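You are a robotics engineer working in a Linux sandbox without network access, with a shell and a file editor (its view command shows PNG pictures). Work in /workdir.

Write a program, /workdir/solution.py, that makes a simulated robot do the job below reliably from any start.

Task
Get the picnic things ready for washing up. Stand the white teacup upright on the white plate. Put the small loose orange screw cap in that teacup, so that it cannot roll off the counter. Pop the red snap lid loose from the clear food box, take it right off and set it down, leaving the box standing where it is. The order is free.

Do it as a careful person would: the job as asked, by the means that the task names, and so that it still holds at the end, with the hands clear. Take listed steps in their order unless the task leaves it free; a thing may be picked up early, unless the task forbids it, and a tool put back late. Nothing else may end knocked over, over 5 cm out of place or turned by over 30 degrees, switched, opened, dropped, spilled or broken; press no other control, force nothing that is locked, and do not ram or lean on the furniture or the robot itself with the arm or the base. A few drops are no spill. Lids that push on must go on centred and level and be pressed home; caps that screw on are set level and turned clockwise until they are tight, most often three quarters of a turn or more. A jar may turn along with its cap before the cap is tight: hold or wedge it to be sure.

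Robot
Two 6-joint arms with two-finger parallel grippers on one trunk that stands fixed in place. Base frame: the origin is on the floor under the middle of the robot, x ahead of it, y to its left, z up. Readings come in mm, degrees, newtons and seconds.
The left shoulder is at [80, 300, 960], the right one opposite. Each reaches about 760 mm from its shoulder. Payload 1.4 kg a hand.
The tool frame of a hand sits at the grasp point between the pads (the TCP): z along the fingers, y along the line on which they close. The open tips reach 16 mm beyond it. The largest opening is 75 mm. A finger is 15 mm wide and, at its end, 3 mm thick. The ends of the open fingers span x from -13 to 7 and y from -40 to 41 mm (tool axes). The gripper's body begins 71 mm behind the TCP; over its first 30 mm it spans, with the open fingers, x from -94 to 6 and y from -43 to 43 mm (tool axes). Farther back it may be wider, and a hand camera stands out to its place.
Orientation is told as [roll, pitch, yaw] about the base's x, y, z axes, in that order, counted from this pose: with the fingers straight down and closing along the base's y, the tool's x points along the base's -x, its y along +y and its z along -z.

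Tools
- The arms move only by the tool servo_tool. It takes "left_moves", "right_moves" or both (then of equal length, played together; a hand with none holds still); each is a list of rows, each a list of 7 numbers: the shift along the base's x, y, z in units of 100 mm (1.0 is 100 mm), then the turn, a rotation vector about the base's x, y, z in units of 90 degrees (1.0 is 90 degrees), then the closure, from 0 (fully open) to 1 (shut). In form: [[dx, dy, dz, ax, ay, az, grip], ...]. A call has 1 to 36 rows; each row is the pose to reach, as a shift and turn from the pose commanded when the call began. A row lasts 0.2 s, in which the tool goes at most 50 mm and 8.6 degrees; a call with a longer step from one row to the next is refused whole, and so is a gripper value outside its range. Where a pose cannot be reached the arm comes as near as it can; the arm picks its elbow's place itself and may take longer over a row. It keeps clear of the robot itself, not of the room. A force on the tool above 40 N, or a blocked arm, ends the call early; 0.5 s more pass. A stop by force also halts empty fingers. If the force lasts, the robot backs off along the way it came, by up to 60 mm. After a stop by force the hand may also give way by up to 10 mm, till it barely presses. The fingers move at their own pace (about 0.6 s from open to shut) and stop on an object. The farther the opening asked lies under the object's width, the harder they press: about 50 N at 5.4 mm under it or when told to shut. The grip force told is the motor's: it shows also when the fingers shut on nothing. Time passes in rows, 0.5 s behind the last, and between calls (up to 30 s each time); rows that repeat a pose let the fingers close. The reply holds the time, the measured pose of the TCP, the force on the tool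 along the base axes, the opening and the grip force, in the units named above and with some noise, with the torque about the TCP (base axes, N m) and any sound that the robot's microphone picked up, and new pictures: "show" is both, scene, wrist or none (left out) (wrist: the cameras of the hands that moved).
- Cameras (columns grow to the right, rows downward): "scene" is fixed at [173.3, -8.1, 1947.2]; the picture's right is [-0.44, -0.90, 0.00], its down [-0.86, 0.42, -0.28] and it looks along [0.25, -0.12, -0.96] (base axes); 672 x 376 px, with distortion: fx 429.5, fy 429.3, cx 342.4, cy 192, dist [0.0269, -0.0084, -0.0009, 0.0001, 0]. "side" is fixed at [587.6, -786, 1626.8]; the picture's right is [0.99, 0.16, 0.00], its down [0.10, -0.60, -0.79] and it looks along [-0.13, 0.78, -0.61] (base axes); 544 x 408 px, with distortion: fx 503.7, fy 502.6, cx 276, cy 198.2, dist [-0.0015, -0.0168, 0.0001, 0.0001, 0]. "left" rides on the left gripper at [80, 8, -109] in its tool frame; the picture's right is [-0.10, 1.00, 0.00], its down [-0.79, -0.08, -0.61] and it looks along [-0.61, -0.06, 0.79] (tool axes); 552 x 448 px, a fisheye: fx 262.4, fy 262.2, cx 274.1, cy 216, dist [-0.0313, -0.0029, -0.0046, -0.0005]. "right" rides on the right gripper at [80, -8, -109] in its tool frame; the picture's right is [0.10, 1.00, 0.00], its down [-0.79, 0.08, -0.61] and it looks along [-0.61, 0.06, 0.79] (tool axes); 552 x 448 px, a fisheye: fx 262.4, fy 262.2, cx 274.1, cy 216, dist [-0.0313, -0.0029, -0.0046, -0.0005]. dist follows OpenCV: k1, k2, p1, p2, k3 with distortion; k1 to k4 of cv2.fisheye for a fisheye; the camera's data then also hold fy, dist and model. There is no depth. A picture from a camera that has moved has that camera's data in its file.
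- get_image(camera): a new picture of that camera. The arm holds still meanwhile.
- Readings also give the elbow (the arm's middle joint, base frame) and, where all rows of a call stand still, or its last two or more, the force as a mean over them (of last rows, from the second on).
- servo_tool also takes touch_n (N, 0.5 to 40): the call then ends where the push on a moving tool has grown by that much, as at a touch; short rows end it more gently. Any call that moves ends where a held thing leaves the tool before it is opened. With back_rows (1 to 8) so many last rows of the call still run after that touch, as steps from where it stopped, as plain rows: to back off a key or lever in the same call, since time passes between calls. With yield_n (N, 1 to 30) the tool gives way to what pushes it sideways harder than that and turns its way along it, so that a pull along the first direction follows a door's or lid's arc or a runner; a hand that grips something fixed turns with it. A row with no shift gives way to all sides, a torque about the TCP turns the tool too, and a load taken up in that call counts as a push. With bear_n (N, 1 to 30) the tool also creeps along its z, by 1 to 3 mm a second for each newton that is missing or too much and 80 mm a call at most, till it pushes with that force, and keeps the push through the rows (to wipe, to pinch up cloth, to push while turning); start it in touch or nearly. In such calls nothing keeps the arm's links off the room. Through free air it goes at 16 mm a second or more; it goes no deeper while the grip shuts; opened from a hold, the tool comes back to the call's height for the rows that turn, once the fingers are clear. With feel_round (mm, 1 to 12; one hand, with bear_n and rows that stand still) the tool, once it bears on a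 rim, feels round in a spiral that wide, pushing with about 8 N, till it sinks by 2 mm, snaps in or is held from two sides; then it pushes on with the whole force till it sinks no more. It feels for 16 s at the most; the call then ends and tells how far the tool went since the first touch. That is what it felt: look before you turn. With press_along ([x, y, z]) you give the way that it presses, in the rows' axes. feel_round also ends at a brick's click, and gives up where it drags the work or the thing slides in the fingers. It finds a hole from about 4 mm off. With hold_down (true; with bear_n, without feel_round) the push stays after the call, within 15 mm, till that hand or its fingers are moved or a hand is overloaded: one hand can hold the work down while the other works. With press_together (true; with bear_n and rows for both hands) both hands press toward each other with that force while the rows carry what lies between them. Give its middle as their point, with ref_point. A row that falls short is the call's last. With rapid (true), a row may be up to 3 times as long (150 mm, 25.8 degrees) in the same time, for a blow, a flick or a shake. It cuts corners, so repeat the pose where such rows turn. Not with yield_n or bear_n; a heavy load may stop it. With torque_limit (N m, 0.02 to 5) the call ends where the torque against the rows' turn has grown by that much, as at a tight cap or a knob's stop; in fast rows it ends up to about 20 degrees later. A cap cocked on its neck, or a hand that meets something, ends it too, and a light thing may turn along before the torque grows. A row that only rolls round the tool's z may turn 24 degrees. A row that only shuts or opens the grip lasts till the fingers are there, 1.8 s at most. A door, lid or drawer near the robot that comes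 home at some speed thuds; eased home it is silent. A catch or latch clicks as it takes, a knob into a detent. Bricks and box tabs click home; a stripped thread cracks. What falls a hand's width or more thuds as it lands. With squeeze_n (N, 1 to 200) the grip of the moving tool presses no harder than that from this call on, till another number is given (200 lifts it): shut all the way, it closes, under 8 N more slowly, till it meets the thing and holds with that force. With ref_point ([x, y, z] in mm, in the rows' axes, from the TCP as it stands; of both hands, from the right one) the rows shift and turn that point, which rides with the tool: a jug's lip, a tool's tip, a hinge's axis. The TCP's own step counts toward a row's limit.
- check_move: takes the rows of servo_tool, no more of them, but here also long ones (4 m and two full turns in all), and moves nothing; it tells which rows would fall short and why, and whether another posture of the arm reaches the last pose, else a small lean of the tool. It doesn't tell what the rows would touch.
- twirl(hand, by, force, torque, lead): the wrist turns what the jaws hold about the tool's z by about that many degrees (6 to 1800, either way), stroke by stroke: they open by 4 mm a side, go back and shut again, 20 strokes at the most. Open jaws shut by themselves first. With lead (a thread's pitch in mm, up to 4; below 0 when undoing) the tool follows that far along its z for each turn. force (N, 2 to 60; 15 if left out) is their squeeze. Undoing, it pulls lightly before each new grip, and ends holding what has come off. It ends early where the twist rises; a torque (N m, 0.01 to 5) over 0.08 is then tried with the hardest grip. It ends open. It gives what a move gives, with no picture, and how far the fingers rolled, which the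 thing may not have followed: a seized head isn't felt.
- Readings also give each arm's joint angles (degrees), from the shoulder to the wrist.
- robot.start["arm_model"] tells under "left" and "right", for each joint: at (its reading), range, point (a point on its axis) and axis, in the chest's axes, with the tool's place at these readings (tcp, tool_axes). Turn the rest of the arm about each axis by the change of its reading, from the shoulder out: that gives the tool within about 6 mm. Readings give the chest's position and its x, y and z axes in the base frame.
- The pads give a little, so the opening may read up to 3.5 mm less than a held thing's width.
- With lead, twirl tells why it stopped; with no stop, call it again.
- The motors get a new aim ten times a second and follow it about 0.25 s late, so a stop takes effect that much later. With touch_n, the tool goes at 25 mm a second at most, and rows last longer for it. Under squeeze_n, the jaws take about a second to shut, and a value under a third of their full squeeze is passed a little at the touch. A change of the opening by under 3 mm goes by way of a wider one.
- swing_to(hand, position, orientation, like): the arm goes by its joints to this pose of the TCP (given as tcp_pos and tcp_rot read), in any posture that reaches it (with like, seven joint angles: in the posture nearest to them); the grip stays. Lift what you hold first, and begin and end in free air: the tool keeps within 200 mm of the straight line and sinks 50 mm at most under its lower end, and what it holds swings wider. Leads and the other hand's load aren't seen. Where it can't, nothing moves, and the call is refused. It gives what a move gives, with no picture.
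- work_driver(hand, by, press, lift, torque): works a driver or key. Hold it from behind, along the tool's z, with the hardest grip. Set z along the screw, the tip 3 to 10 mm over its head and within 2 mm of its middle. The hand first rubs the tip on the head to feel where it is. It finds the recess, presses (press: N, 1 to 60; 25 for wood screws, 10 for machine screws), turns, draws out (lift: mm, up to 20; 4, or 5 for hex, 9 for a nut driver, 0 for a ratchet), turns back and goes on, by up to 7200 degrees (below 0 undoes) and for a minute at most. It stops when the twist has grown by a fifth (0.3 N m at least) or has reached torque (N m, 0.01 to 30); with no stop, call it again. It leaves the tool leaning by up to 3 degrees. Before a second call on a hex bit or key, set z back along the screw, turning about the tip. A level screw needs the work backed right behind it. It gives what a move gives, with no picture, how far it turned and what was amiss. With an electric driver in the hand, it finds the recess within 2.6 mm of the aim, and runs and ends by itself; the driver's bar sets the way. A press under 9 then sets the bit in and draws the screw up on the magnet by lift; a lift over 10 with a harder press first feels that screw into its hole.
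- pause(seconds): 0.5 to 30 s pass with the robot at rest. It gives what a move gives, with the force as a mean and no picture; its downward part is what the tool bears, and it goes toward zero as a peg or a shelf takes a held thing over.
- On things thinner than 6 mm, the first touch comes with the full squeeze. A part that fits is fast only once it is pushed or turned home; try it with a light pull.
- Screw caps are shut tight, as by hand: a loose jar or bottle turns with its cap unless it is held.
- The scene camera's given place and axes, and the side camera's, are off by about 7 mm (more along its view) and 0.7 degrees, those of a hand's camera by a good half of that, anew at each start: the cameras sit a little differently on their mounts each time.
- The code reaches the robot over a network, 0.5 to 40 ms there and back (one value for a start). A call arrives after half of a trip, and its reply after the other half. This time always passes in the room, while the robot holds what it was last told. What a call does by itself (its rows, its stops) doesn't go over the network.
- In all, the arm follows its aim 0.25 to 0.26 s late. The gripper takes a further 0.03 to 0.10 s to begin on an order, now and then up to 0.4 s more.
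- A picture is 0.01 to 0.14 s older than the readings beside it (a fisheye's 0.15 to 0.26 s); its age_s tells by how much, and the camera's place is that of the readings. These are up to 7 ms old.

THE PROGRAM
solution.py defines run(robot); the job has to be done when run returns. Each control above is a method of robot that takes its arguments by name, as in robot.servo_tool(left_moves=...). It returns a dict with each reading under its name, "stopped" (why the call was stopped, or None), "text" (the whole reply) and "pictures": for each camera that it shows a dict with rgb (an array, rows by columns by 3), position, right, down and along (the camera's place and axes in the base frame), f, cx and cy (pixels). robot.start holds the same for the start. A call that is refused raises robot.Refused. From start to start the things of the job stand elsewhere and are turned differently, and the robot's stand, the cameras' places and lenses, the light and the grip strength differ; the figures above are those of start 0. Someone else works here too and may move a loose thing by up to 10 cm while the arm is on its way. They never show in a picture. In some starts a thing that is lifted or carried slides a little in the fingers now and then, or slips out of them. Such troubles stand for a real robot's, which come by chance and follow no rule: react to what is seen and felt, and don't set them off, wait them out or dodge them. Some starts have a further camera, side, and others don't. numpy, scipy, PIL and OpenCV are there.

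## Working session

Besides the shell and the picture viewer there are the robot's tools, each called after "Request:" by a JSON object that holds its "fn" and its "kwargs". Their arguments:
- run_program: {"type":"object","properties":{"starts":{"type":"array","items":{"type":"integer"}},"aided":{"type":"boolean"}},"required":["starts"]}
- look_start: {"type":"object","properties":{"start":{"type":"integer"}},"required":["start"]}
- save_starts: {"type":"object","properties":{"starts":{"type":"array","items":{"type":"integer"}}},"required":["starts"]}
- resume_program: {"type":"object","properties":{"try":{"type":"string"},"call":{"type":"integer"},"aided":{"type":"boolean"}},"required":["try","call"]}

Start 0 reads:
t: 0.0
left_tcp_pos: [305.6, 300.8, 1031.6]
left_tcp_rot: [0.3, 0.1, -0.3]
left_contact_force: [-0.6, 0.0, 0.1]
left_wrist_torque: [0.02, -0.02, 0.01]
left_opening: 74.9
left_finger_force: 0.0
left_joint angles: [0.1, 4.9, 0.0, 87.7, 87.5, 90.3, -0.2]
left_elbow: [103.1, 299.1, 1226.2]
right_tcp_pos: [242.0, -464.4, 1034.1]
right_tcp_rot: [-0.7, -1.4, -0.2]
right_contact_force: [-0.5, -0.4, 1.4]
right_wrist_torque: [-0.01, 0.0, 0.03]
right_opening: 75.1
right_finger_force: 0.1
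right_joint angles: [-36.2, 1.3, 0.0, 90.7, 86.4, 89.7, -36.0]
right_elbow: [81.4, -316.9, 1224.9]
chest position: [-0.2, 0.0, 959.9]
chest axes: [[1.0, 0.0, 0.0], [0.0, 1.0, 0.0], [0.0, 0.0, 1.0]]
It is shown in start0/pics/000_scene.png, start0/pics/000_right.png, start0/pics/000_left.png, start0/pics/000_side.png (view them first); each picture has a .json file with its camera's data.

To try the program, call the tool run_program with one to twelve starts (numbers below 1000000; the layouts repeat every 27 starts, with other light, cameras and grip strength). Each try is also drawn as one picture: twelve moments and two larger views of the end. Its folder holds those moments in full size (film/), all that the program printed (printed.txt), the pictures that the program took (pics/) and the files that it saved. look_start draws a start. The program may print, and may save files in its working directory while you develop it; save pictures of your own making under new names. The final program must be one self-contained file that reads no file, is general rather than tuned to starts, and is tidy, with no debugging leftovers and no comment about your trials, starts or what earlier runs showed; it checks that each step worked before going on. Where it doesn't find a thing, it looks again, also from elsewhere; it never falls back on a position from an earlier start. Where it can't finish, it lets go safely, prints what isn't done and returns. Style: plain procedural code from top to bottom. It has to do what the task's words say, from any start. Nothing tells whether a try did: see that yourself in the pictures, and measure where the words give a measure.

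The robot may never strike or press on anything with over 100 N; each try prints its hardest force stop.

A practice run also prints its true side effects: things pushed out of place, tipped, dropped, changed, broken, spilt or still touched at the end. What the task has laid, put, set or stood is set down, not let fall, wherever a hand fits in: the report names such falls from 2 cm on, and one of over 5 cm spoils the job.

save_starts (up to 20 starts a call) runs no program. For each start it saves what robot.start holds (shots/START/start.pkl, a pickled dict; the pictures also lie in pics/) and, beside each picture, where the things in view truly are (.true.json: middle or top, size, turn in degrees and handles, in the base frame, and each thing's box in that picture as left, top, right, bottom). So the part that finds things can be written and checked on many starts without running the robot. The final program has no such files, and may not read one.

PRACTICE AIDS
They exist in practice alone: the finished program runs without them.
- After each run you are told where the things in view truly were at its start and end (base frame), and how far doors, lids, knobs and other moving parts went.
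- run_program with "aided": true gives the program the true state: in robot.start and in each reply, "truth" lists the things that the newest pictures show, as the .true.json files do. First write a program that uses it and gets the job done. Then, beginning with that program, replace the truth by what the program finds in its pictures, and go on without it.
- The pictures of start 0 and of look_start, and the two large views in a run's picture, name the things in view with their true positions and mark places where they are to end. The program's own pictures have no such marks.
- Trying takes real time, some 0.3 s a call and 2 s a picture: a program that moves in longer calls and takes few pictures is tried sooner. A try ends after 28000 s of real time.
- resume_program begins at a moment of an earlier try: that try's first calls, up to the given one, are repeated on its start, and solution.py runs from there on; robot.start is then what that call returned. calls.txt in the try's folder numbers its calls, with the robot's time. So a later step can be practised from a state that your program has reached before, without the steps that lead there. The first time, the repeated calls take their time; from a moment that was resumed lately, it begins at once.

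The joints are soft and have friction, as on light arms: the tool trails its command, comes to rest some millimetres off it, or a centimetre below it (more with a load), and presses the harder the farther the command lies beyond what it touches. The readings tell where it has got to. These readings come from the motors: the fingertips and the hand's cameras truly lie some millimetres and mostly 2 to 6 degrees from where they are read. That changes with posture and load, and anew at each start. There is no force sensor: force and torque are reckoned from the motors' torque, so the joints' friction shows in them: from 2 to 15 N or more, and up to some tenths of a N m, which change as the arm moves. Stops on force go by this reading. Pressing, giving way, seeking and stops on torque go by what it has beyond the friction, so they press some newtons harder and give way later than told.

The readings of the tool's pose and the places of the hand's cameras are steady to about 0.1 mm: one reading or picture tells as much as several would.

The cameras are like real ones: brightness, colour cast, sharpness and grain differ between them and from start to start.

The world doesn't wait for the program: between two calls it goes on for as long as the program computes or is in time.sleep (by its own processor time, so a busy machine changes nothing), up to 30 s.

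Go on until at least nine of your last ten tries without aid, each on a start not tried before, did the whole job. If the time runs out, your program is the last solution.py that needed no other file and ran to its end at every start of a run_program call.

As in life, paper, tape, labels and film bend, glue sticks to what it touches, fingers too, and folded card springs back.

```bash
cd /workdir; ls -laR . | head -60; cat start0/pics/*.json; python3 -c "import cv2, scipy, numpy; print(cv2.__version__, scipy.__version__, numpy.__version__)"; nproc; free -g; pip list 2>/dev/null
```

```text
.:
total 16
drwxr-xr-x  4 agent agent 4096 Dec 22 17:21 .
drwxr-xr-x 22 root  root  4096 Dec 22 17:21 ..
drwxr-xr-x  2 agent agent 4096 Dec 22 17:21 pics
drwxr-xr-x  3 agent agent 4096 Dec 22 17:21 start0

./pics:
total 8
drwxr-xr-x 2 agent agent 4096 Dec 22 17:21 .
drwxr-xr-x 4 agent agent 4096 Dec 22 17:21 ..

./start0:
total 12
drwxr-xr-x 3 agent agent 4096 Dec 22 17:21 .
drwxr-xr-x 4 agent agent 4096 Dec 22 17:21 ..
drwxr-xr-x 2 agent agent 4096 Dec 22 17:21 pics

./start0/pics:
total 1480
drwxr-xr-x 2 agent agent   4096 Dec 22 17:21 .
drwxr-xr-x 3 agent agent   4096 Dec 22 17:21 ..
-rw-r--r-- 1 agent agent    274 Jan  1  1970 000_left.json
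-rw-r--r-- 1 agent agent 328189 Jan  1  1970 000_left.png
-rw-r--r-- 1 agent agent    275 Jan  1  1970 000_right.json
-rw-r--r-- 1 agent agent 336090 Jan  1  1970 000_right.png
-rw-r--r-- 1 agent agent    273 Jan  1  1970 000_scene.json
-rw-r--r-- 1 agent agent 423637 Jan  1  1970 000_scene.png
-rw-r--r-- 1 agent agent    274 Jan  1  1970 000_side.json
-rw-r--r-- 1 agent agent 389216 Jan  1  1970 000_side.png
{"position": [225.8, 308.6, 1141.4], "right": [0.1011, 0.9949, 0.004], "down": [0.7878, -0.0825, 0.6104], "along": [0.6076, -0.0586, -0.7921], "f": 262.4, "cx": 274.1, "cy": 216.0, "fy": 262.2, "dist": [-0.0313, -0.0029, -0.0046, -0.0005], "model": "fisheye", "age_s": 0.22}{"position": [158.9, -470.6, 1142.3], "right": [-0.0945, 0.9954, -0.0156], "down": [0.7722, 0.0832, 0.63], "along": [0.6284, 0.0476, -0.7764], "f": 262.4, "cx": 274.1, "cy": 216.0, "fy": 262.2, "dist": [-0.0313, -0.0029, -0.0046, -0.0005], "model": "fisheye", "age_s": 0.171}{"position": [173.3, -8.1, 1947.2], "right": [-0.442, -0.897, 0.0], "down": [-0.8623, 0.4249, -0.2754], "along": [0.2471, -0.1217, -0.9613], "f": 429.5, "cx": 342.4, "cy": 192.0, "fy": 429.3, "dist": [0.0269, -0.0084, -0.0009, 0.0001, 0], "model": "radial", "age_s": 0.033}{"position": [587.6, -786.0, 1626.8], "right": [0.9864, 0.1645, 0.0], "down": [0.1004, -0.602, -0.7921], "along": [-0.1303, 0.7813, -0.6103], "f": 503.7, "cx": 276.0, "cy": 198.2, "fy": 502.6, "dist": [-0.0015, -0.0168, 0.0001, 0.0001, 0], "model": "radial", "age_s": 0.033}4.12.0 1.16.1 2.3.5
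2
               total        used        free      shared  buff/cache   available
Mem:               3           0           3           0           0           3
Swap:              0           0           0
```

View /workdir/start0/pics/000_scene.png

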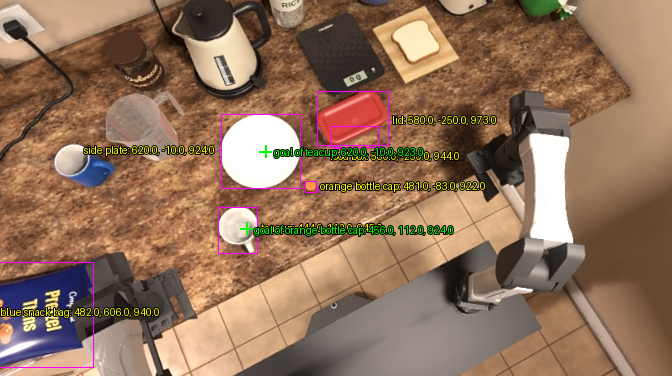

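View /workdir/start0/pics/000_side.png

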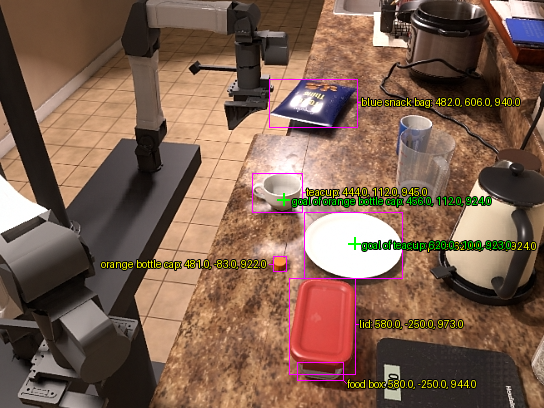

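View /workdir/start0/pics/000_left.png

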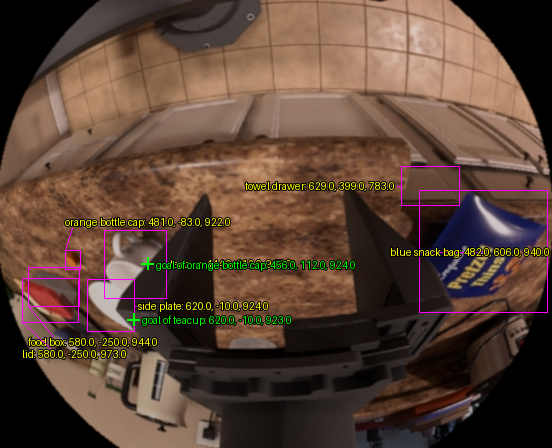

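View /workdir/start0/pics/000_right.png

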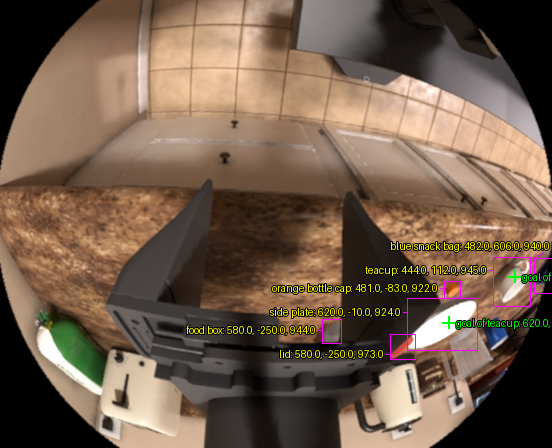

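Request:
{"fn": "save_starts", "kwargs": {"starts": [0,1,2,3,4,5,6,7,8,9,10,11,12,13,14,15,16,17,18,19]}}

```text
shots/0: start.pkl, pics/000_scene.true.json, pics/000_right.true.json, pics/000_left.true.json, pics/000_side.true.json
shots/1: start.pkl, pics/000_scene.true.json, pics/000_right.true.json, pics/000_left.true.json, pics/000_side.true.json
shots/2: start.pkl, pics/000_scene.true.json, pics/000_right.true.json, pics/000_left.true.json, pics/000_side.true.json
shots/3: start.pkl, pics/000_scene.true.json, pics/000_right.true.json, pics/000_left.true.json, pics/000_side.true.json
shots/4: start.pkl, pics/000_scene.true.json, pics/000_right.true.json, pics/000_left.true.json, pics/000_side.true.json
shots/5: start.pkl, pics/000_scene.true.json, pics/000_right.true.json, pics/000_left.true.json, pics/000_side.true.json
shots/6: start.pkl, pics/000_scene.true.json, pics/000_right.true.json, pics/000_left.true.json, pics/000_side.true.json
shots/7: start.pkl, pics/000_scene.true.json, pics/000_right.true.json, pics/000_left.true.json, pics/000_side.true.json
shots/8: start.pkl, pics/000_scene.true.json, pics/000_right.true.json, pics/000_left.true.json, pics/000_side.true.json
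shots/9: start.pkl, pics/000_scene.true.json, pics/000_right.true.json, pics/000_left.true.json, pics/000_side.true.json
shots/10: start.pkl, pics/000_scene.true.json, pics/000_right.true.json, pics/000_left.true.json, pics/000_side.true.json
shots/11: start.pkl, pics/000_scene.true.json, pics/000_right.true.json, pics/000_left.true.json, pics/000_side.true.json
shots/12: start.pkl, pics/000_scene.true.json, pics/000_right.true.json, pics/000_left.true.json, pics/000_side.true.json
shots/13: start.pkl, pics/000_scene.true.json, pics/000_right.true.json, pics/000_left.true.json, pics/000_side.true.json
shots/14: start.pkl, pics/000_scene.true.json, pics/000_right.true.json, pics/000_left.true.json, pics/000_side.true.json
shots/15: start.pkl, pics/000_scene.true.json, pics/000_right.true.json, pics/000_left.true.json, pics/000_side.true.json
shots/16: start.pkl, pics/000_scene.true.json, pics/000_right.true.json, pics/000_left.true.json, pics/000_side.true.json
shots/17: start.pkl, pics/000_scene.true.json, pics/000_right.true.json, pics/000_left.true.json, pics/000_side.true.json
shots/18: start.pkl, pics/000_scene.true.json, pics/000_right.true.json, pics/000_left.true.json, pics/000_side.true.json
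shots/19: start.pkl, pics/000_scene.true.json, pics/000_right.true.json, pics/000_left.true.json, pics/000_side.true.json
```

```bash
cd /workdir; ls -R shots/0 shots/1; cat shots/0/pics/000_scene.true.json; echo; cat shots/0/pics/000_left.true.json; python3 -c "
import pickle
d=pickle.load(open('shots/0/start.pkl','rb'))
for k,v in d.items():
    if k=='pictures':
        for c,p in v.items():
            print(c,{a:(b if a!='rgb' else b.shape) for a,b in p.items()})
    else: print(k,repr(v))
"
```

```text
shots/0:
pics
start.pkl

shots/0/pics:
000_left.json
000_left.png
000_left.true.json
000_right.json
000_right.png
000_right.true.json
000_scene.json
000_scene.png
000_scene.true.json
000_side.json
000_side.png
000_side.true.json

shots/1:
pics
start.pkl

shots/1/pics:
000_left.json
000_left.png
000_left.true.json
000_right.json
000_right.png
000_right.true.json
000_scene.json
000_scene.png
000_scene.true.json
000_side.json
000_side.png
000_side.true.json
{"time_s": 0.0, "things": [{"name": "teacup", "centre": [444.0, 112.0, 945.0], "size": [112.0, 86.0, 62.0], "yaw": -178.0, "tilt": 0, "foot_top_z": [914.0, 976.0], "handles": [[392.0, 110.0, 954.0]], "box": [218, 207, 257, 253]}, {"name": "side plate", "centre": [620.0, -10.0, 924.0], "size": [200.0, 197.0, 20.0], "yaw": -90.0, "tilt": 0, "foot_top_z": [914.0, 934.0], "box": [221, 114, 300, 188]}, {"name": "orange bottle cap", "centre": [481.0, -83.0, 922.0], "size": [27.0, 26.0, 16.0], "yaw": 51.0, "tilt": 0, "foot_top_z": [914.0, 930.0], "box": [305, 181, 316, 192]}, {"name": "food box", "centre": [580.0, -250.0, 944.0], "size": [162.0, 90.0, 61.0], "yaw": -90.0, "tilt": 0, "foot_top_z": [914.0, 975.0], "box": [330, 126, 379, 147]}, {"name": "blue snack bag", "centre": [482.0, 606.0, 940.0], "size": [190.0, 52.0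, 270.0], "yaw": 166.0, "tilt": 90, "foot_top_z": [914.0, 966.0], "box": [-3, 262, 93, 367]}, {"name": "lid", "centre": [580.0, -250.0, 973.0], "size": [170.0, 98.0, 17.0], "yaw": -90.0, "tilt": 0, "foot_top_z": [965.0, 982.0], "box": [317, 91, 388, 145]}, {"name": "towel drawer", "centre": [629.0, 399.0, 783.0], "handles": [[418.0, 400.0, 796.0]], "moves": "slides", "axis": [-1.0, 0.0, 0.0], "now": -0.0, "shut_open": [0.0, 450.0]}]}
{"time_s": 0.0, "things": [{"name": "teacup", "centre": [444.0, 112.0, 945.0], "size": [112.0, 86.0, 62.0], "yaw": -178.0, "tilt": 0, "foot_top_z": [914.0, 976.0], "handles": [[392.0, 110.0, 954.0]], "box": [104, 230, 166, 298]}, {"name": "side plate", "centre": [620.0, -10.0, 924.0], "size": [200.0, 197.0, 20.0], "yaw": -90.0, "tilt": 0, "foot_top_z": [914.0, 934.0], "box": [87, 279, 134, 331]}, {"name": "orange bottle cap", "centre": [481.0, -83.0, 922.0], "size": [27.0, 26.0, 16.0], "yaw": 51.0, "tilt": 0, "foot_top_z": [914.0, 930.0], "box": [65, 250, 80, 269]}, {"name": "food box", "centre": [580.0, -250.0, 944.0], "size": [162.0, 90.0, 61.0], "yaw": -90.0, "tilt": 0, "foot_top_z": [914.0, 975.0], "box": [28, 267, 79, 306]}, {"name": "blue snack bag", "centre": [482.0, 606.0, 940.0], "size": [190.0, 52.0, 270.0], "yaw": 166.0, "tilt": 90, "foot_top_z": [914.0, 966.0], "box": [419, 190, 547, 312]}, {"name": "lid", "centre": [580.0, -250.0, 973.0], "size": [170.0, 98.0, 17.0], "yaw": -90.0, "tilt": 0, "foot_top_z": [965.0, 982.0], "box": [22, 278, 78, 322]}, {"name": "towel drawer", "centre": [629.0, 399.0, 783.0], "handles": [[418.0, 400.0, 796.0]], "moves": "slides", "axis": [-1.0, 0.0, 0.0], "now": -0.0, "shut_open": [0.0, 450.0], "box": [401, 166, 459, 205]}]}stopped None
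text 't: 0.0\nleft_tcp_pos: [305.6, 300.8, 1031.6]\nleft_tcp_rot: [0.3, 0.1, -0.3]\nleft_contact_force: [-0.6, 0.0, 0.1]\nleft_wrist_torque: [0.02, -0.02, 0.01]\nleft_opening: 74.9\nleft_finger_force: 0.0\nleft_joint angles: [0.1, 4.9, 0.0, 87.7, 87.5, 90.3, -0.2]\nleft_elbow: [103.1, 299.1, 1226.2]\nright_tcp_pos: [242.0, -464.4, 1034.1]\nright_tcp_rot: [-0.7, -1.4, -0.2]\nright_contact_force: [-0.5, -0.4, 1.4]\nright_wrist_torque: [-0.01, 0.0, 0.03]\nright_opening: 75.1\nright_finger_force: 0.1\nright_joint angles: [-36.2, 1.3, 0.0, 90.7, 86.4, 89.7, -36.0]\nright_elbow: [81.4, -316.9, 1224.9]\nchest position: [-0.2, 0.0, 959.9]\nchest axes: [[1.0, 0.0, 0.0], [0.0, 1.0, 0.0], [0.0, 0.0, 1.0]]'
t 0.0
left_tcp_pos [305.6, 300.8, 1031.6]
left_tcp_rot [0.3, 0.1, -0.3]
left_contact_force [-0.6, 0.0, 0.1]
left_wrist_torque [0.02, -0.02, 0.01]
left_opening 74.9
left_finger_force 0.0
left_joint angles [0.1, 4.9, 0.0, 87.7, 87.5, 90.3, -0.2]
left_elbow [103.1, 299.1, 1226.2]
right_tcp_pos [242.0, -464.4, 1034.1]
right_tcp_rot [-0.7, -1.4, -0.2]
right_contact_force [-0.5, -0.4, 1.4]
right_wrist_torque [-0.01, 0.0, 0.03]
right_opening 75.1
right_finger_force 0.1
right_joint angles [-36.2, 1.3, 0.0, 90.7, 86.4, 89.7, -36.0]
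right_elbow [81.4, -316.9, 1224.9]
chest position [-0.2, 0.0, 959.9]
chest axes [[1.0, 0.0, 0.0], [0.0, 1.0, 0.0], [0.0, 0.0, 1.0]]
scene {'position': array([ 173.3,   -8.1, 1947.2]), 'right': array([-0.442, -0.897,  0.   ]), 'down': array([-0.8623,  0.4249, -0.2754]), 'along': array([ 0.2471, -0.1217, -0.9613]), 'f': 429.5, 'cx': 342.4, 'cy': 192.0, 'fy': 429.3, 'dist': array([ 0.0269, -0.0084, -0.0009,  0.0001,  0.    ]), 'model': 'radial', 'age_s': 0.033, 'rgb': (376, 672, 3)}
right {'position': array([ 158.9, -470.6, 1142.3]), 'right': array([-0.0945,  0.9954, -0.0156]), 'down': array([0.7722, 0.0832, 0.63  ]), 'along': array([ 0.6284,  0.0476, -0.7764]), 'f': 262.4, 'cx': 274.1, 'cy': 216.0, 'fy': 262.2, 'dist': array([-0.0313, -0.0029, -0.0046, -0.0005]), 'model': 'fisheye', 'age_s': 0.171, 'rgb': (448, 552, 3)}
left {'position': array([ 225.8,  308.6, 1141.4]), 'right': array([0.1011, 0.9949, 0.004 ]), 'down': array([ 0.7878, -0.0825,  0.6104]), 'along': array([ 0.6076, -0.0586, -0.7921]), 'f': 262.4, 'cx': 274.1, 'cy': 216.0, 'fy': 262.2, 'dist': array([-0.0313, -0.0029, -0.0046, -0.0005]), 'model': 'fisheye', 'age_s': 0.22, 'rgb': (448, 552, 3)}
side {'position': array([ 587.6, -786. , 1626.8]), 'right': array([0.9864, 0.1645, 0.    ]), 'down': array([ 0.1004, -0.602 , -0.7921]), 'along': array([-0.1303,  0.7813, -0.6103]), 'f': 503.7, 'cx': 276.0, 'cy': 198.2, 'fy': 502.6, 'dist': array([-0.0015, -0.0168,  0.0001,  0.0001,  0.    ]), 'model': 'radial', 'age_s': 0.033, 'rgb': (408, 544, 3)}
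arm_model {'left': {'at': [0.05, 4.87, 0.0, 87.73, 87.47, 90.31, -0.24], 'range': [[-148.0, 173.0], [-88.0, 118.0], [0.0, 0.0], [2.0, 175.0], [-88.0, 88.0], [2.0, 178.0], [-118.0, 118.0]], 'point': [[60.0, 300.0, -40.9], [80.0, 300.0, 0.0], [80.0, 300.0, 0.0], [102.4, 299.9, 263.0], [349.9, 299.7, 311.9], [389.3, 299.7, 237.9], [349.7, 299.9, 202.6]], 'axis': [[0.0, 0.0, -1.0], [0.0009, 1.0, 0.0], [0.0, 0.0, 0.0], [0.0009, 1.0, 0.0], [0.0009, 1.0, 0.0], [1.0, -0.0009, -0.0011], [0.0011, -0.0054, 1.0]], 'slides': [False, False, False, False, False, False, False], 'tcp': [305.6, 300.9, 71.6], 'tool_axes': [[-1.0, 0.0051, 0.0011], [0.0051, 1.0, 0.0054], [-0.0011, 0.0054, -1.0]]}, 'right': {'at': [-36.24, 1.3, 0.0, 90.67, 86.45, 89.72, -36.0], 'range': [[-148.0, 173.0], [-88.0, 118.0], [0.0, 0.0], [2.0, 175.0], [-88.0, 88.0], [2.0, 178.0], [-118.0, 118.0]], 'point': [[60.0, -300.0, -40.9], [76.1, -311.8, 0.0], [76.1, -311.8, 0.0], [81.0, -315.3, 263.9], [280.1, -461.3, 315.5], [313.6, -485.9, 242.6], [282.6, -462.9, 206.2]], 'axis': [[0.0, 0.0, 1.0], [0.5911, 0.8066, 0.0], [0.0, 0.0, 0.0], [0.5911, 0.8066, 0.0], [0.5911, 0.8066, 0.0], [-0.8063, 0.5909, -0.0276], [0.0252, -0.0123, -0.9996]], 'slides': [False, False, False, False, False, False, False], 'tcp': [242.0, -464.4, 74.2], 'tool_axes': [[-0.9997, 0.0039, -0.0252], [0.0042, 0.9999, -0.0122], [0.0252, -0.0123, -0.9996]]}}
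```

Request:
{"fn": "save_starts", "kwargs": {"starts": [20,21,22,23,24,25,26,27,28,29,30,31,32,33,34,35,36,37,38,39]}}

```text
shots/20: start.pkl, pics/000_scene.true.json, pics/000_right.true.json, pics/000_left.true.json, pics/000_side.true.json
shots/21: start.pkl, pics/000_scene.true.json, pics/000_right.true.json, pics/000_left.true.json, pics/000_side.true.json
shots/22: start.pkl, pics/000_scene.true.json, pics/000_right.true.json, pics/000_left.true.json, pics/000_side.true.json
shots/23: start.pkl, pics/000_scene.true.json, pics/000_right.true.json, pics/000_left.true.json, pics/000_side.true.json
shots/24: start.pkl, pics/000_scene.true.json, pics/000_right.true.json, pics/000_left.true.json, pics/000_side.true.json
shots/25: start.pkl, pics/000_scene.true.json, pics/000_right.true.json, pics/000_left.true.json, pics/000_side.true.json
shots/26: start.pkl, pics/000_scene.true.json, pics/000_right.true.json, pics/000_left.true.json, pics/000_side.true.json
shots/27: start.pkl, pics/000_scene.true.json, pics/000_right.true.json, pics/000_left.true.json, pics/000_side.true.json
shots/28: start.pkl, pics/000_scene.true.json, pics/000_right.true.json, pics/000_left.true.json, pics/000_side.true.json
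shots/29: start.pkl, pics/000_scene.true.json, pics/000_right.true.json, pics/000_left.true.json, pics/000_side.true.json
shots/30: start.pkl, pics/000_scene.true.json, pics/000_right.true.json, pics/000_left.true.json, pics/000_side.true.json
shots/31: start.pkl, pics/000_scene.true.json, pics/000_right.true.json, pics/000_left.true.json, pics/000_side.true.json
shots/32: start.pkl, pics/000_scene.true.json, pics/000_right.true.json, pics/000_left.true.json, pics/000_side.true.json
shots/33: start.pkl, pics/000_scene.true.json, pics/000_right.true.json, pics/000_left.true.json, pics/000_side.true.json
shots/34: start.pkl, pics/000_scene.true.json, pics/000_right.true.json, pics/000_left.true.json, pics/000_side.true.json
shots/35: start.pkl, pics/000_scene.true.json, pics/000_right.true.json, pics/000_left.true.json, pics/000_side.true.json
shots/36: start.pkl, pics/000_scene.true.json, pics/000_right.true.json, pics/000_left.true.json, pics/000_side.true.json
shots/37: start.pkl, pics/000_scene.true.json, pics/000_right.true.json, pics/000_left.true.json, pics/000_side.true.json
shots/38: start.pkl, pics/000_scene.true.json, pics/000_right.true.json, pics/000_left.true.json, pics/000_side.true.json
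shots/39: start.pkl, pics/000_scene.true.json, pics/000_right.true.json, pics/000_left.true.json, pics/000_side.true.json
```

```bash
cd /workdir; mkdir -p dev; cat > dev/summ.py <<'E'
import json,pickle,glob,os,sys
import numpy as np
for s in range(40):
    d=pickle.load(open(f'shots/{s}/start.pkl','rb'))
    T={}
    for f in glob.glob(f'shots/{s}/pics/*.true.json'):
        for t in json.load(open(f))['things']: T[t['name']]=t
    def g(n):
        t=T.get(n)
        return f"{n[:6]} {[int(x) for x in t['centre']]} {[int(x) for x in t['size']]} y{t['yaw']:.0f}" if t else n+' none'
    print(s,[k for k in d if k in('side',)],g('teacup'),'|',g('side plate'),'|',g('orange bottle cap'),'|',g('lid'),'|',[n for n in T if n not in('teacup','side plate','orange bottle cap','lid','food box')])
E
python3 dev/summ.py
python3 - <<'E'
import cv2,numpy as np
for k in range(3):
    ims=[cv2.imread(f'/workdir/shots/{s}/pics/000_scene.png') for s in range(k*9,k*9+9)]
    ims=[cv2.resize(i,(672,376)) for i in ims]
    cv2.imwrite(f'/workdir/dev/m{k}.png',np.vstack([np.hstack(ims[i*3:i*3+3]) for i in range(3)]))
E
```

```text
0 [] teacup [444, 112, 945] [112, 86, 62] y-178 | side p [620, -10, 924] [200, 197, 20] y-90 | orange [481, -83, 922] [27, 26, 16] y51 | lid [580, -250, 973] [170, 98, 17] y-90 | ['blue snack bag', 'towel drawer']
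1 [] teacup [494, 277, 945] [112, 86, 62] y148 | side p [620, -10, 924] [200, 197, 20] y-90 | orange [471, -185, 922] [27, 26, 16] y104 | lid [580, -250, 973] [170, 98, 17] y-90 | ['blue snack bag', 'towel drawer']
2 [] teacup [500, 328, 945] [112, 86, 62] y72 | side p [620, 90, 924] [200, 197, 20] y-90 | orange [479, -137, 922] [27, 26, 16] y24 | lid none | ['blue snack bag']
3 [] teacup [607, 277, 945] [112, 86, 62] y9 | side p [540, 109, 924] [200, 197, 20] y91 | orange [496, -64, 922] [27, 26, 16] y-62 | lid [580, -200, 973] [170, 98, 17] y-90 | ['blue snack bag', 'towel drawer']
4 [] teacup [522, 211, 945] [112, 86, 62] y-142 | side p [558, 15, 924] [200, 197, 20] y-82 | orange [464, -189, 922] [27, 26, 16] y20 | lid [580, -250, 973] [170, 98, 17] y-90 | ['blue snack bag', 'towel drawer']
5 [] teacup [578, 220, 945] [112, 86, 62] y-60 | side p [629, -100, 924] [200, 197, 20] y94 | orange [499, -262, 922] [27, 26, 16] y114 | lid [580, -300, 973] [170, 98, 17] y-90 | ['blue snack bag', 'towel drawer']
6 [] teacup [476, 152, 945] [112, 86, 62] y160 | side p [639, -99, 924] [200, 197, 20] y179 | orange [497, -252, 922] [27, 26, 16] y-13 | lid [580, -300, 973] [170, 98, 17] y-90 | ['blue snack bag', 'towel drawer']
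7 [] teacup [520, 261, 945] [112, 86, 62] y80 | side p [497, 22, 924] [200, 197, 20] y67 | orange [458, -195, 922] [27, 26, 16] y-107 | lid [580, -250, 973] [170, 98, 17] y-90 | ['blue snack bag', 'towel drawer']
8 [] teacup [558, 203, 945] [112, 86, 62] y-124 | side p [640, -42, 924] [200, 197, 20] y173 | orange [455, -73, 922] [27, 26, 16] y-125 | lid [580, -250, 973] [170, 98, 17] y-90 | ['blue snack bag', 'towel drawer']
9 [] teacup [517, 234, 945] [112, 86, 62] y60 | side p [620, -10, 924] [200, 197, 20] y-90 | orange [491, -219, 922] [27, 26, 16] y-141 | lid [580, -250, 973] [170, 98, 17] y-90 | ['blue snack bag', 'towel drawer']
10 [] teacup [535, 225, 945] [112, 86, 62] y12 | side p [620, -10, 924] [200, 197, 20] y-90 | orange [483, -238, 922] [27, 26, 16] y53 | lid [580, -250, 973] [170, 98, 17] y-90 | ['blue snack bag', 'towel drawer']
11 [] teacup [561, 267, 945] [112, 86, 62] y-157 | side p [620, 90, 924] [200, 197, 20] y-90 | orange [469, -92, 922] [27, 26, 16] y110 | lid none | []
12 [] teacup [526, 207, 945] [112, 86, 62] y51 | side p [614, -55, 924] [200, 197, 20] y-90 | orange [481, -97, 922] [27, 26, 16] y-9 | lid [580, -250, 973] [170, 98, 17] y-90 | ['blue snack bag', 'towel drawer']
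13 [] teacup [511, 342, 945] [112, 86, 62] y141 | side p [620, 90, 924] [200, 197, 20] y-90 | orange [447, -127, 922] [27, 26, 16] y-9 | lid none | ['blue snack bag']
14 [] teacup [524, 295, 945] [112, 86, 62] y-22 | side p [551, 77, 924] [200, 197, 20] y91 | orange [466, -118, 922] [27, 26, 16] y89 | lid [580, -200, 973] [170, 98, 17] y-90 | ['blue snack bag', 'towel drawer']
15 [] teacup [483, 258, 945] [112, 86, 62] y-30 | side p [620, 40, 924] [200, 197, 20] y-90 | orange [481, 2, 922] [27, 26, 16] y142 | lid [580, -200, 973] [170, 98, 17] y-90 | ['blue snack bag', 'towel drawer']
16 [] teacup [464, 68, 945] [112, 86, 62] y-178 | side p [620, -110, 924] [200, 197, 20] y-90 | orange [467, -342, 922] [27, 26, 16] y17 | lid [580, -350, 973] [170, 98, 17] y-90 | ['blue snack bag', 'towel drawer']
17 [] teacup [490, 219, 945] [112, 86, 62] y107 | side p [648, -44, 924] [200, 197, 20] y84 | orange [496, -9, 922] [27, 26, 16] y143 | lid [580, -250, 973] [170, 98, 17] y-90 | ['blue snack bag', 'towel drawer']
18 [] teacup [598, 205, 945] [112, 86, 62] y-32 | side p [620, -10, 924] [200, 197, 20] y-90 | orange [453, -63, 922] [27, 26, 16] y89 | lid [580, -250, 973] [170, 98, 17] y-90 | ['blue snack bag', 'towel drawer']
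19 [] teacup [528, 245, 945] [112, 86, 62] y-118 | side p [640, -56, 924] [200, 197, 20] y180 | orange [454, -73, 922] [27, 26, 16] y60 | lid [580, -250, 973] [170, 98, 17] y-90 | ['blue snack bag', 'towel drawer']
20 [] teacup [491, 318, 945] [112, 86, 62] y85 | side p [620, 40, 924] [200, 197, 20] y-90 | orange [451, -77, 922] [27, 26, 16] y-147 | lid [580, -200, 973] [170, 98, 17] y-90 | ['blue snack bag']
21 [] teacup [554, 327, 945] [112, 86, 62] y-65 | side p [500, 103, 924] [200, 197, 20] y25 | orange [450, -188, 922] [27, 26, 16] y-118 | lid [580, -200, 973] [170, 98, 17] y-90 | ['blue snack bag', 'towel drawer']
22 [] teacup [579, 277, 945] [112, 86, 62] y-97 | side p [527, 58, 924] [200, 197, 20] y164 | orange [573, -132, 922] [27, 26, 16] y-1 | lid [580, -250, 973] [170, 98, 17] y-90 | ['blue snack bag', 'towel drawer']
23 [] teacup [593, 173, 945] [112, 86, 62] y-94 | side p [620, -10, 924] [200, 197, 20] y-90 | orange [467, -77, 922] [27, 26, 16] y37 | lid [580, -250, 973] [170, 98, 17] y-90 | ['blue snack bag', 'towel drawer']
24 [] teacup [603, 247, 945] [112, 86, 62] y-171 | side p [553, 36, 924] [200, 197, 20] y90 | orange [442, -154, 922] [27, 26, 16] y-151 | lid [580, -250, 973] [170, 98, 17] y-90 | ['blue snack bag', 'towel drawer']
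25 [] teacup [505, 270, 945] [112, 86, 62] y148 | side p [522, 0, 924] [200, 197, 20] y-74 | orange [504, -176, 922] [27, 26, 16] y-68 | lid [580, -250, 973] [170, 98, 17] y-90 | ['blue snack bag', 'towel drawer']
26 [] teacup [534, 281, 945] [112, 86, 62] y75 | side p [620, 90, 924] [200, 197, 20] y-90 | orange [476, -158, 922] [27, 26, 16] y-92 | lid none | ['blue snack bag']
27 [] teacup [444, 112, 945] [112, 86, 62] y-178 | side p [620, -10, 924] [200, 197, 20] y-90 | orange [481, -83, 922] [27, 26, 16] y51 | lid [580, -250, 973] [170, 98, 17] y-90 | ['blue snack bag', 'towel drawer']
28 [] teacup [494, 277, 945] [112, 86, 62] y148 | side p [620, -10, 924] [200, 197, 20] y-90 | orange [471, -185, 922] [27, 26, 16] y104 | lid [580, -250, 973] [170, 98, 17] y-90 | ['blue snack bag', 'towel drawer']
29 [] teacup [500, 328, 945] [112, 86, 62] y72 | side p [620, 90, 924] [200, 197, 20] y-90 | orange [479, -137, 922] [27, 26, 16] y24 | lid none | ['blue snack bag']
30 [] teacup [607, 277, 945] [112, 86, 62] y9 | side p [540, 109, 924] [200, 197, 20] y91 | orange [496, -64, 922] [27, 26, 16] y-62 | lid [580, -200, 973] [170, 98, 17] y-90 | ['blue snack bag', 'towel drawer']
31 [] teacup [522, 211, 945] [112, 86, 62] y-142 | side p [558, 15, 924] [200, 197, 20] y-82 | orange [464, -189, 922] [27, 26, 16] y20 | lid [580, -250, 973] [170, 98, 17] y-90 | ['blue snack bag', 'towel drawer']
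32 [] teacup [578, 220, 945] [112, 86, 62] y-60 | side p [629, -100, 924] [200, 197, 20] y94 | orange [499, -262, 922] [27, 26, 16] y114 | lid [580, -300, 973] [170, 98, 17] y-90 | ['blue snack bag', 'towel drawer']
33 [] teacup [476, 152, 945] [112, 86, 62] y160 | side p [639, -99, 924] [200, 197, 20] y179 | orange [497, -252, 922] [27, 26, 16] y-13 | lid [580, -300, 973] [170, 98, 17] y-90 | ['blue snack bag', 'towel drawer']
34 [] teacup [520, 261, 945] [112, 86, 62] y80 | side p [497, 22, 924] [200, 197, 20] y67 | orange [458, -195, 922] [27, 26, 16] y-107 | lid [580, -250, 973] [170, 98, 17] y-90 | ['blue snack bag', 'towel drawer']
35 [] teacup [558, 203, 945] [112, 86, 62] y-124 | side p [640, -42, 924] [200, 197, 20] y173 | orange [455, -73, 922] [27, 26, 16] y-125 | lid [580, -250, 973] [170, 98, 17] y-90 | ['blue snack bag', 'towel drawer']
36 [] teacup [517, 234, 945] [112, 86, 62] y60 | side p [620, -10, 924] [200, 197, 20] y-90 | orange [491, -219, 922] [27, 26, 16] y-141 | lid [580, -250, 973] [170, 98, 17] y-90 | ['blue snack bag', 'towel drawer']
37 [] teacup [535, 225, 945] [112, 86, 62] y12 | side p [620, -10, 924] [200, 197, 20] y-90 | orange [483, -238, 922] [27, 26, 16] y53 | lid [580, -250, 973] [170, 98, 17] y-90 | ['blue snack bag', 'towel drawer']
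38 [] teacup [561, 267, 945] [112, 86, 62] y-157 | side p [620, 90, 924] [200, 197, 20] y-90 | orange [469, -92, 922] [27, 26, 16] y110 | lid none | []
39 [] teacup [526, 207, 945] [112, 86, 62] y51 | side p [614, -55, 924] [200, 197, 20] y-90 | orange [481, -97, 922] [27, 26, 16] y-9 | lid [580, -250, 973] [170, 98, 17] y-90 | ['blue snack bag', 'towel drawer']
```

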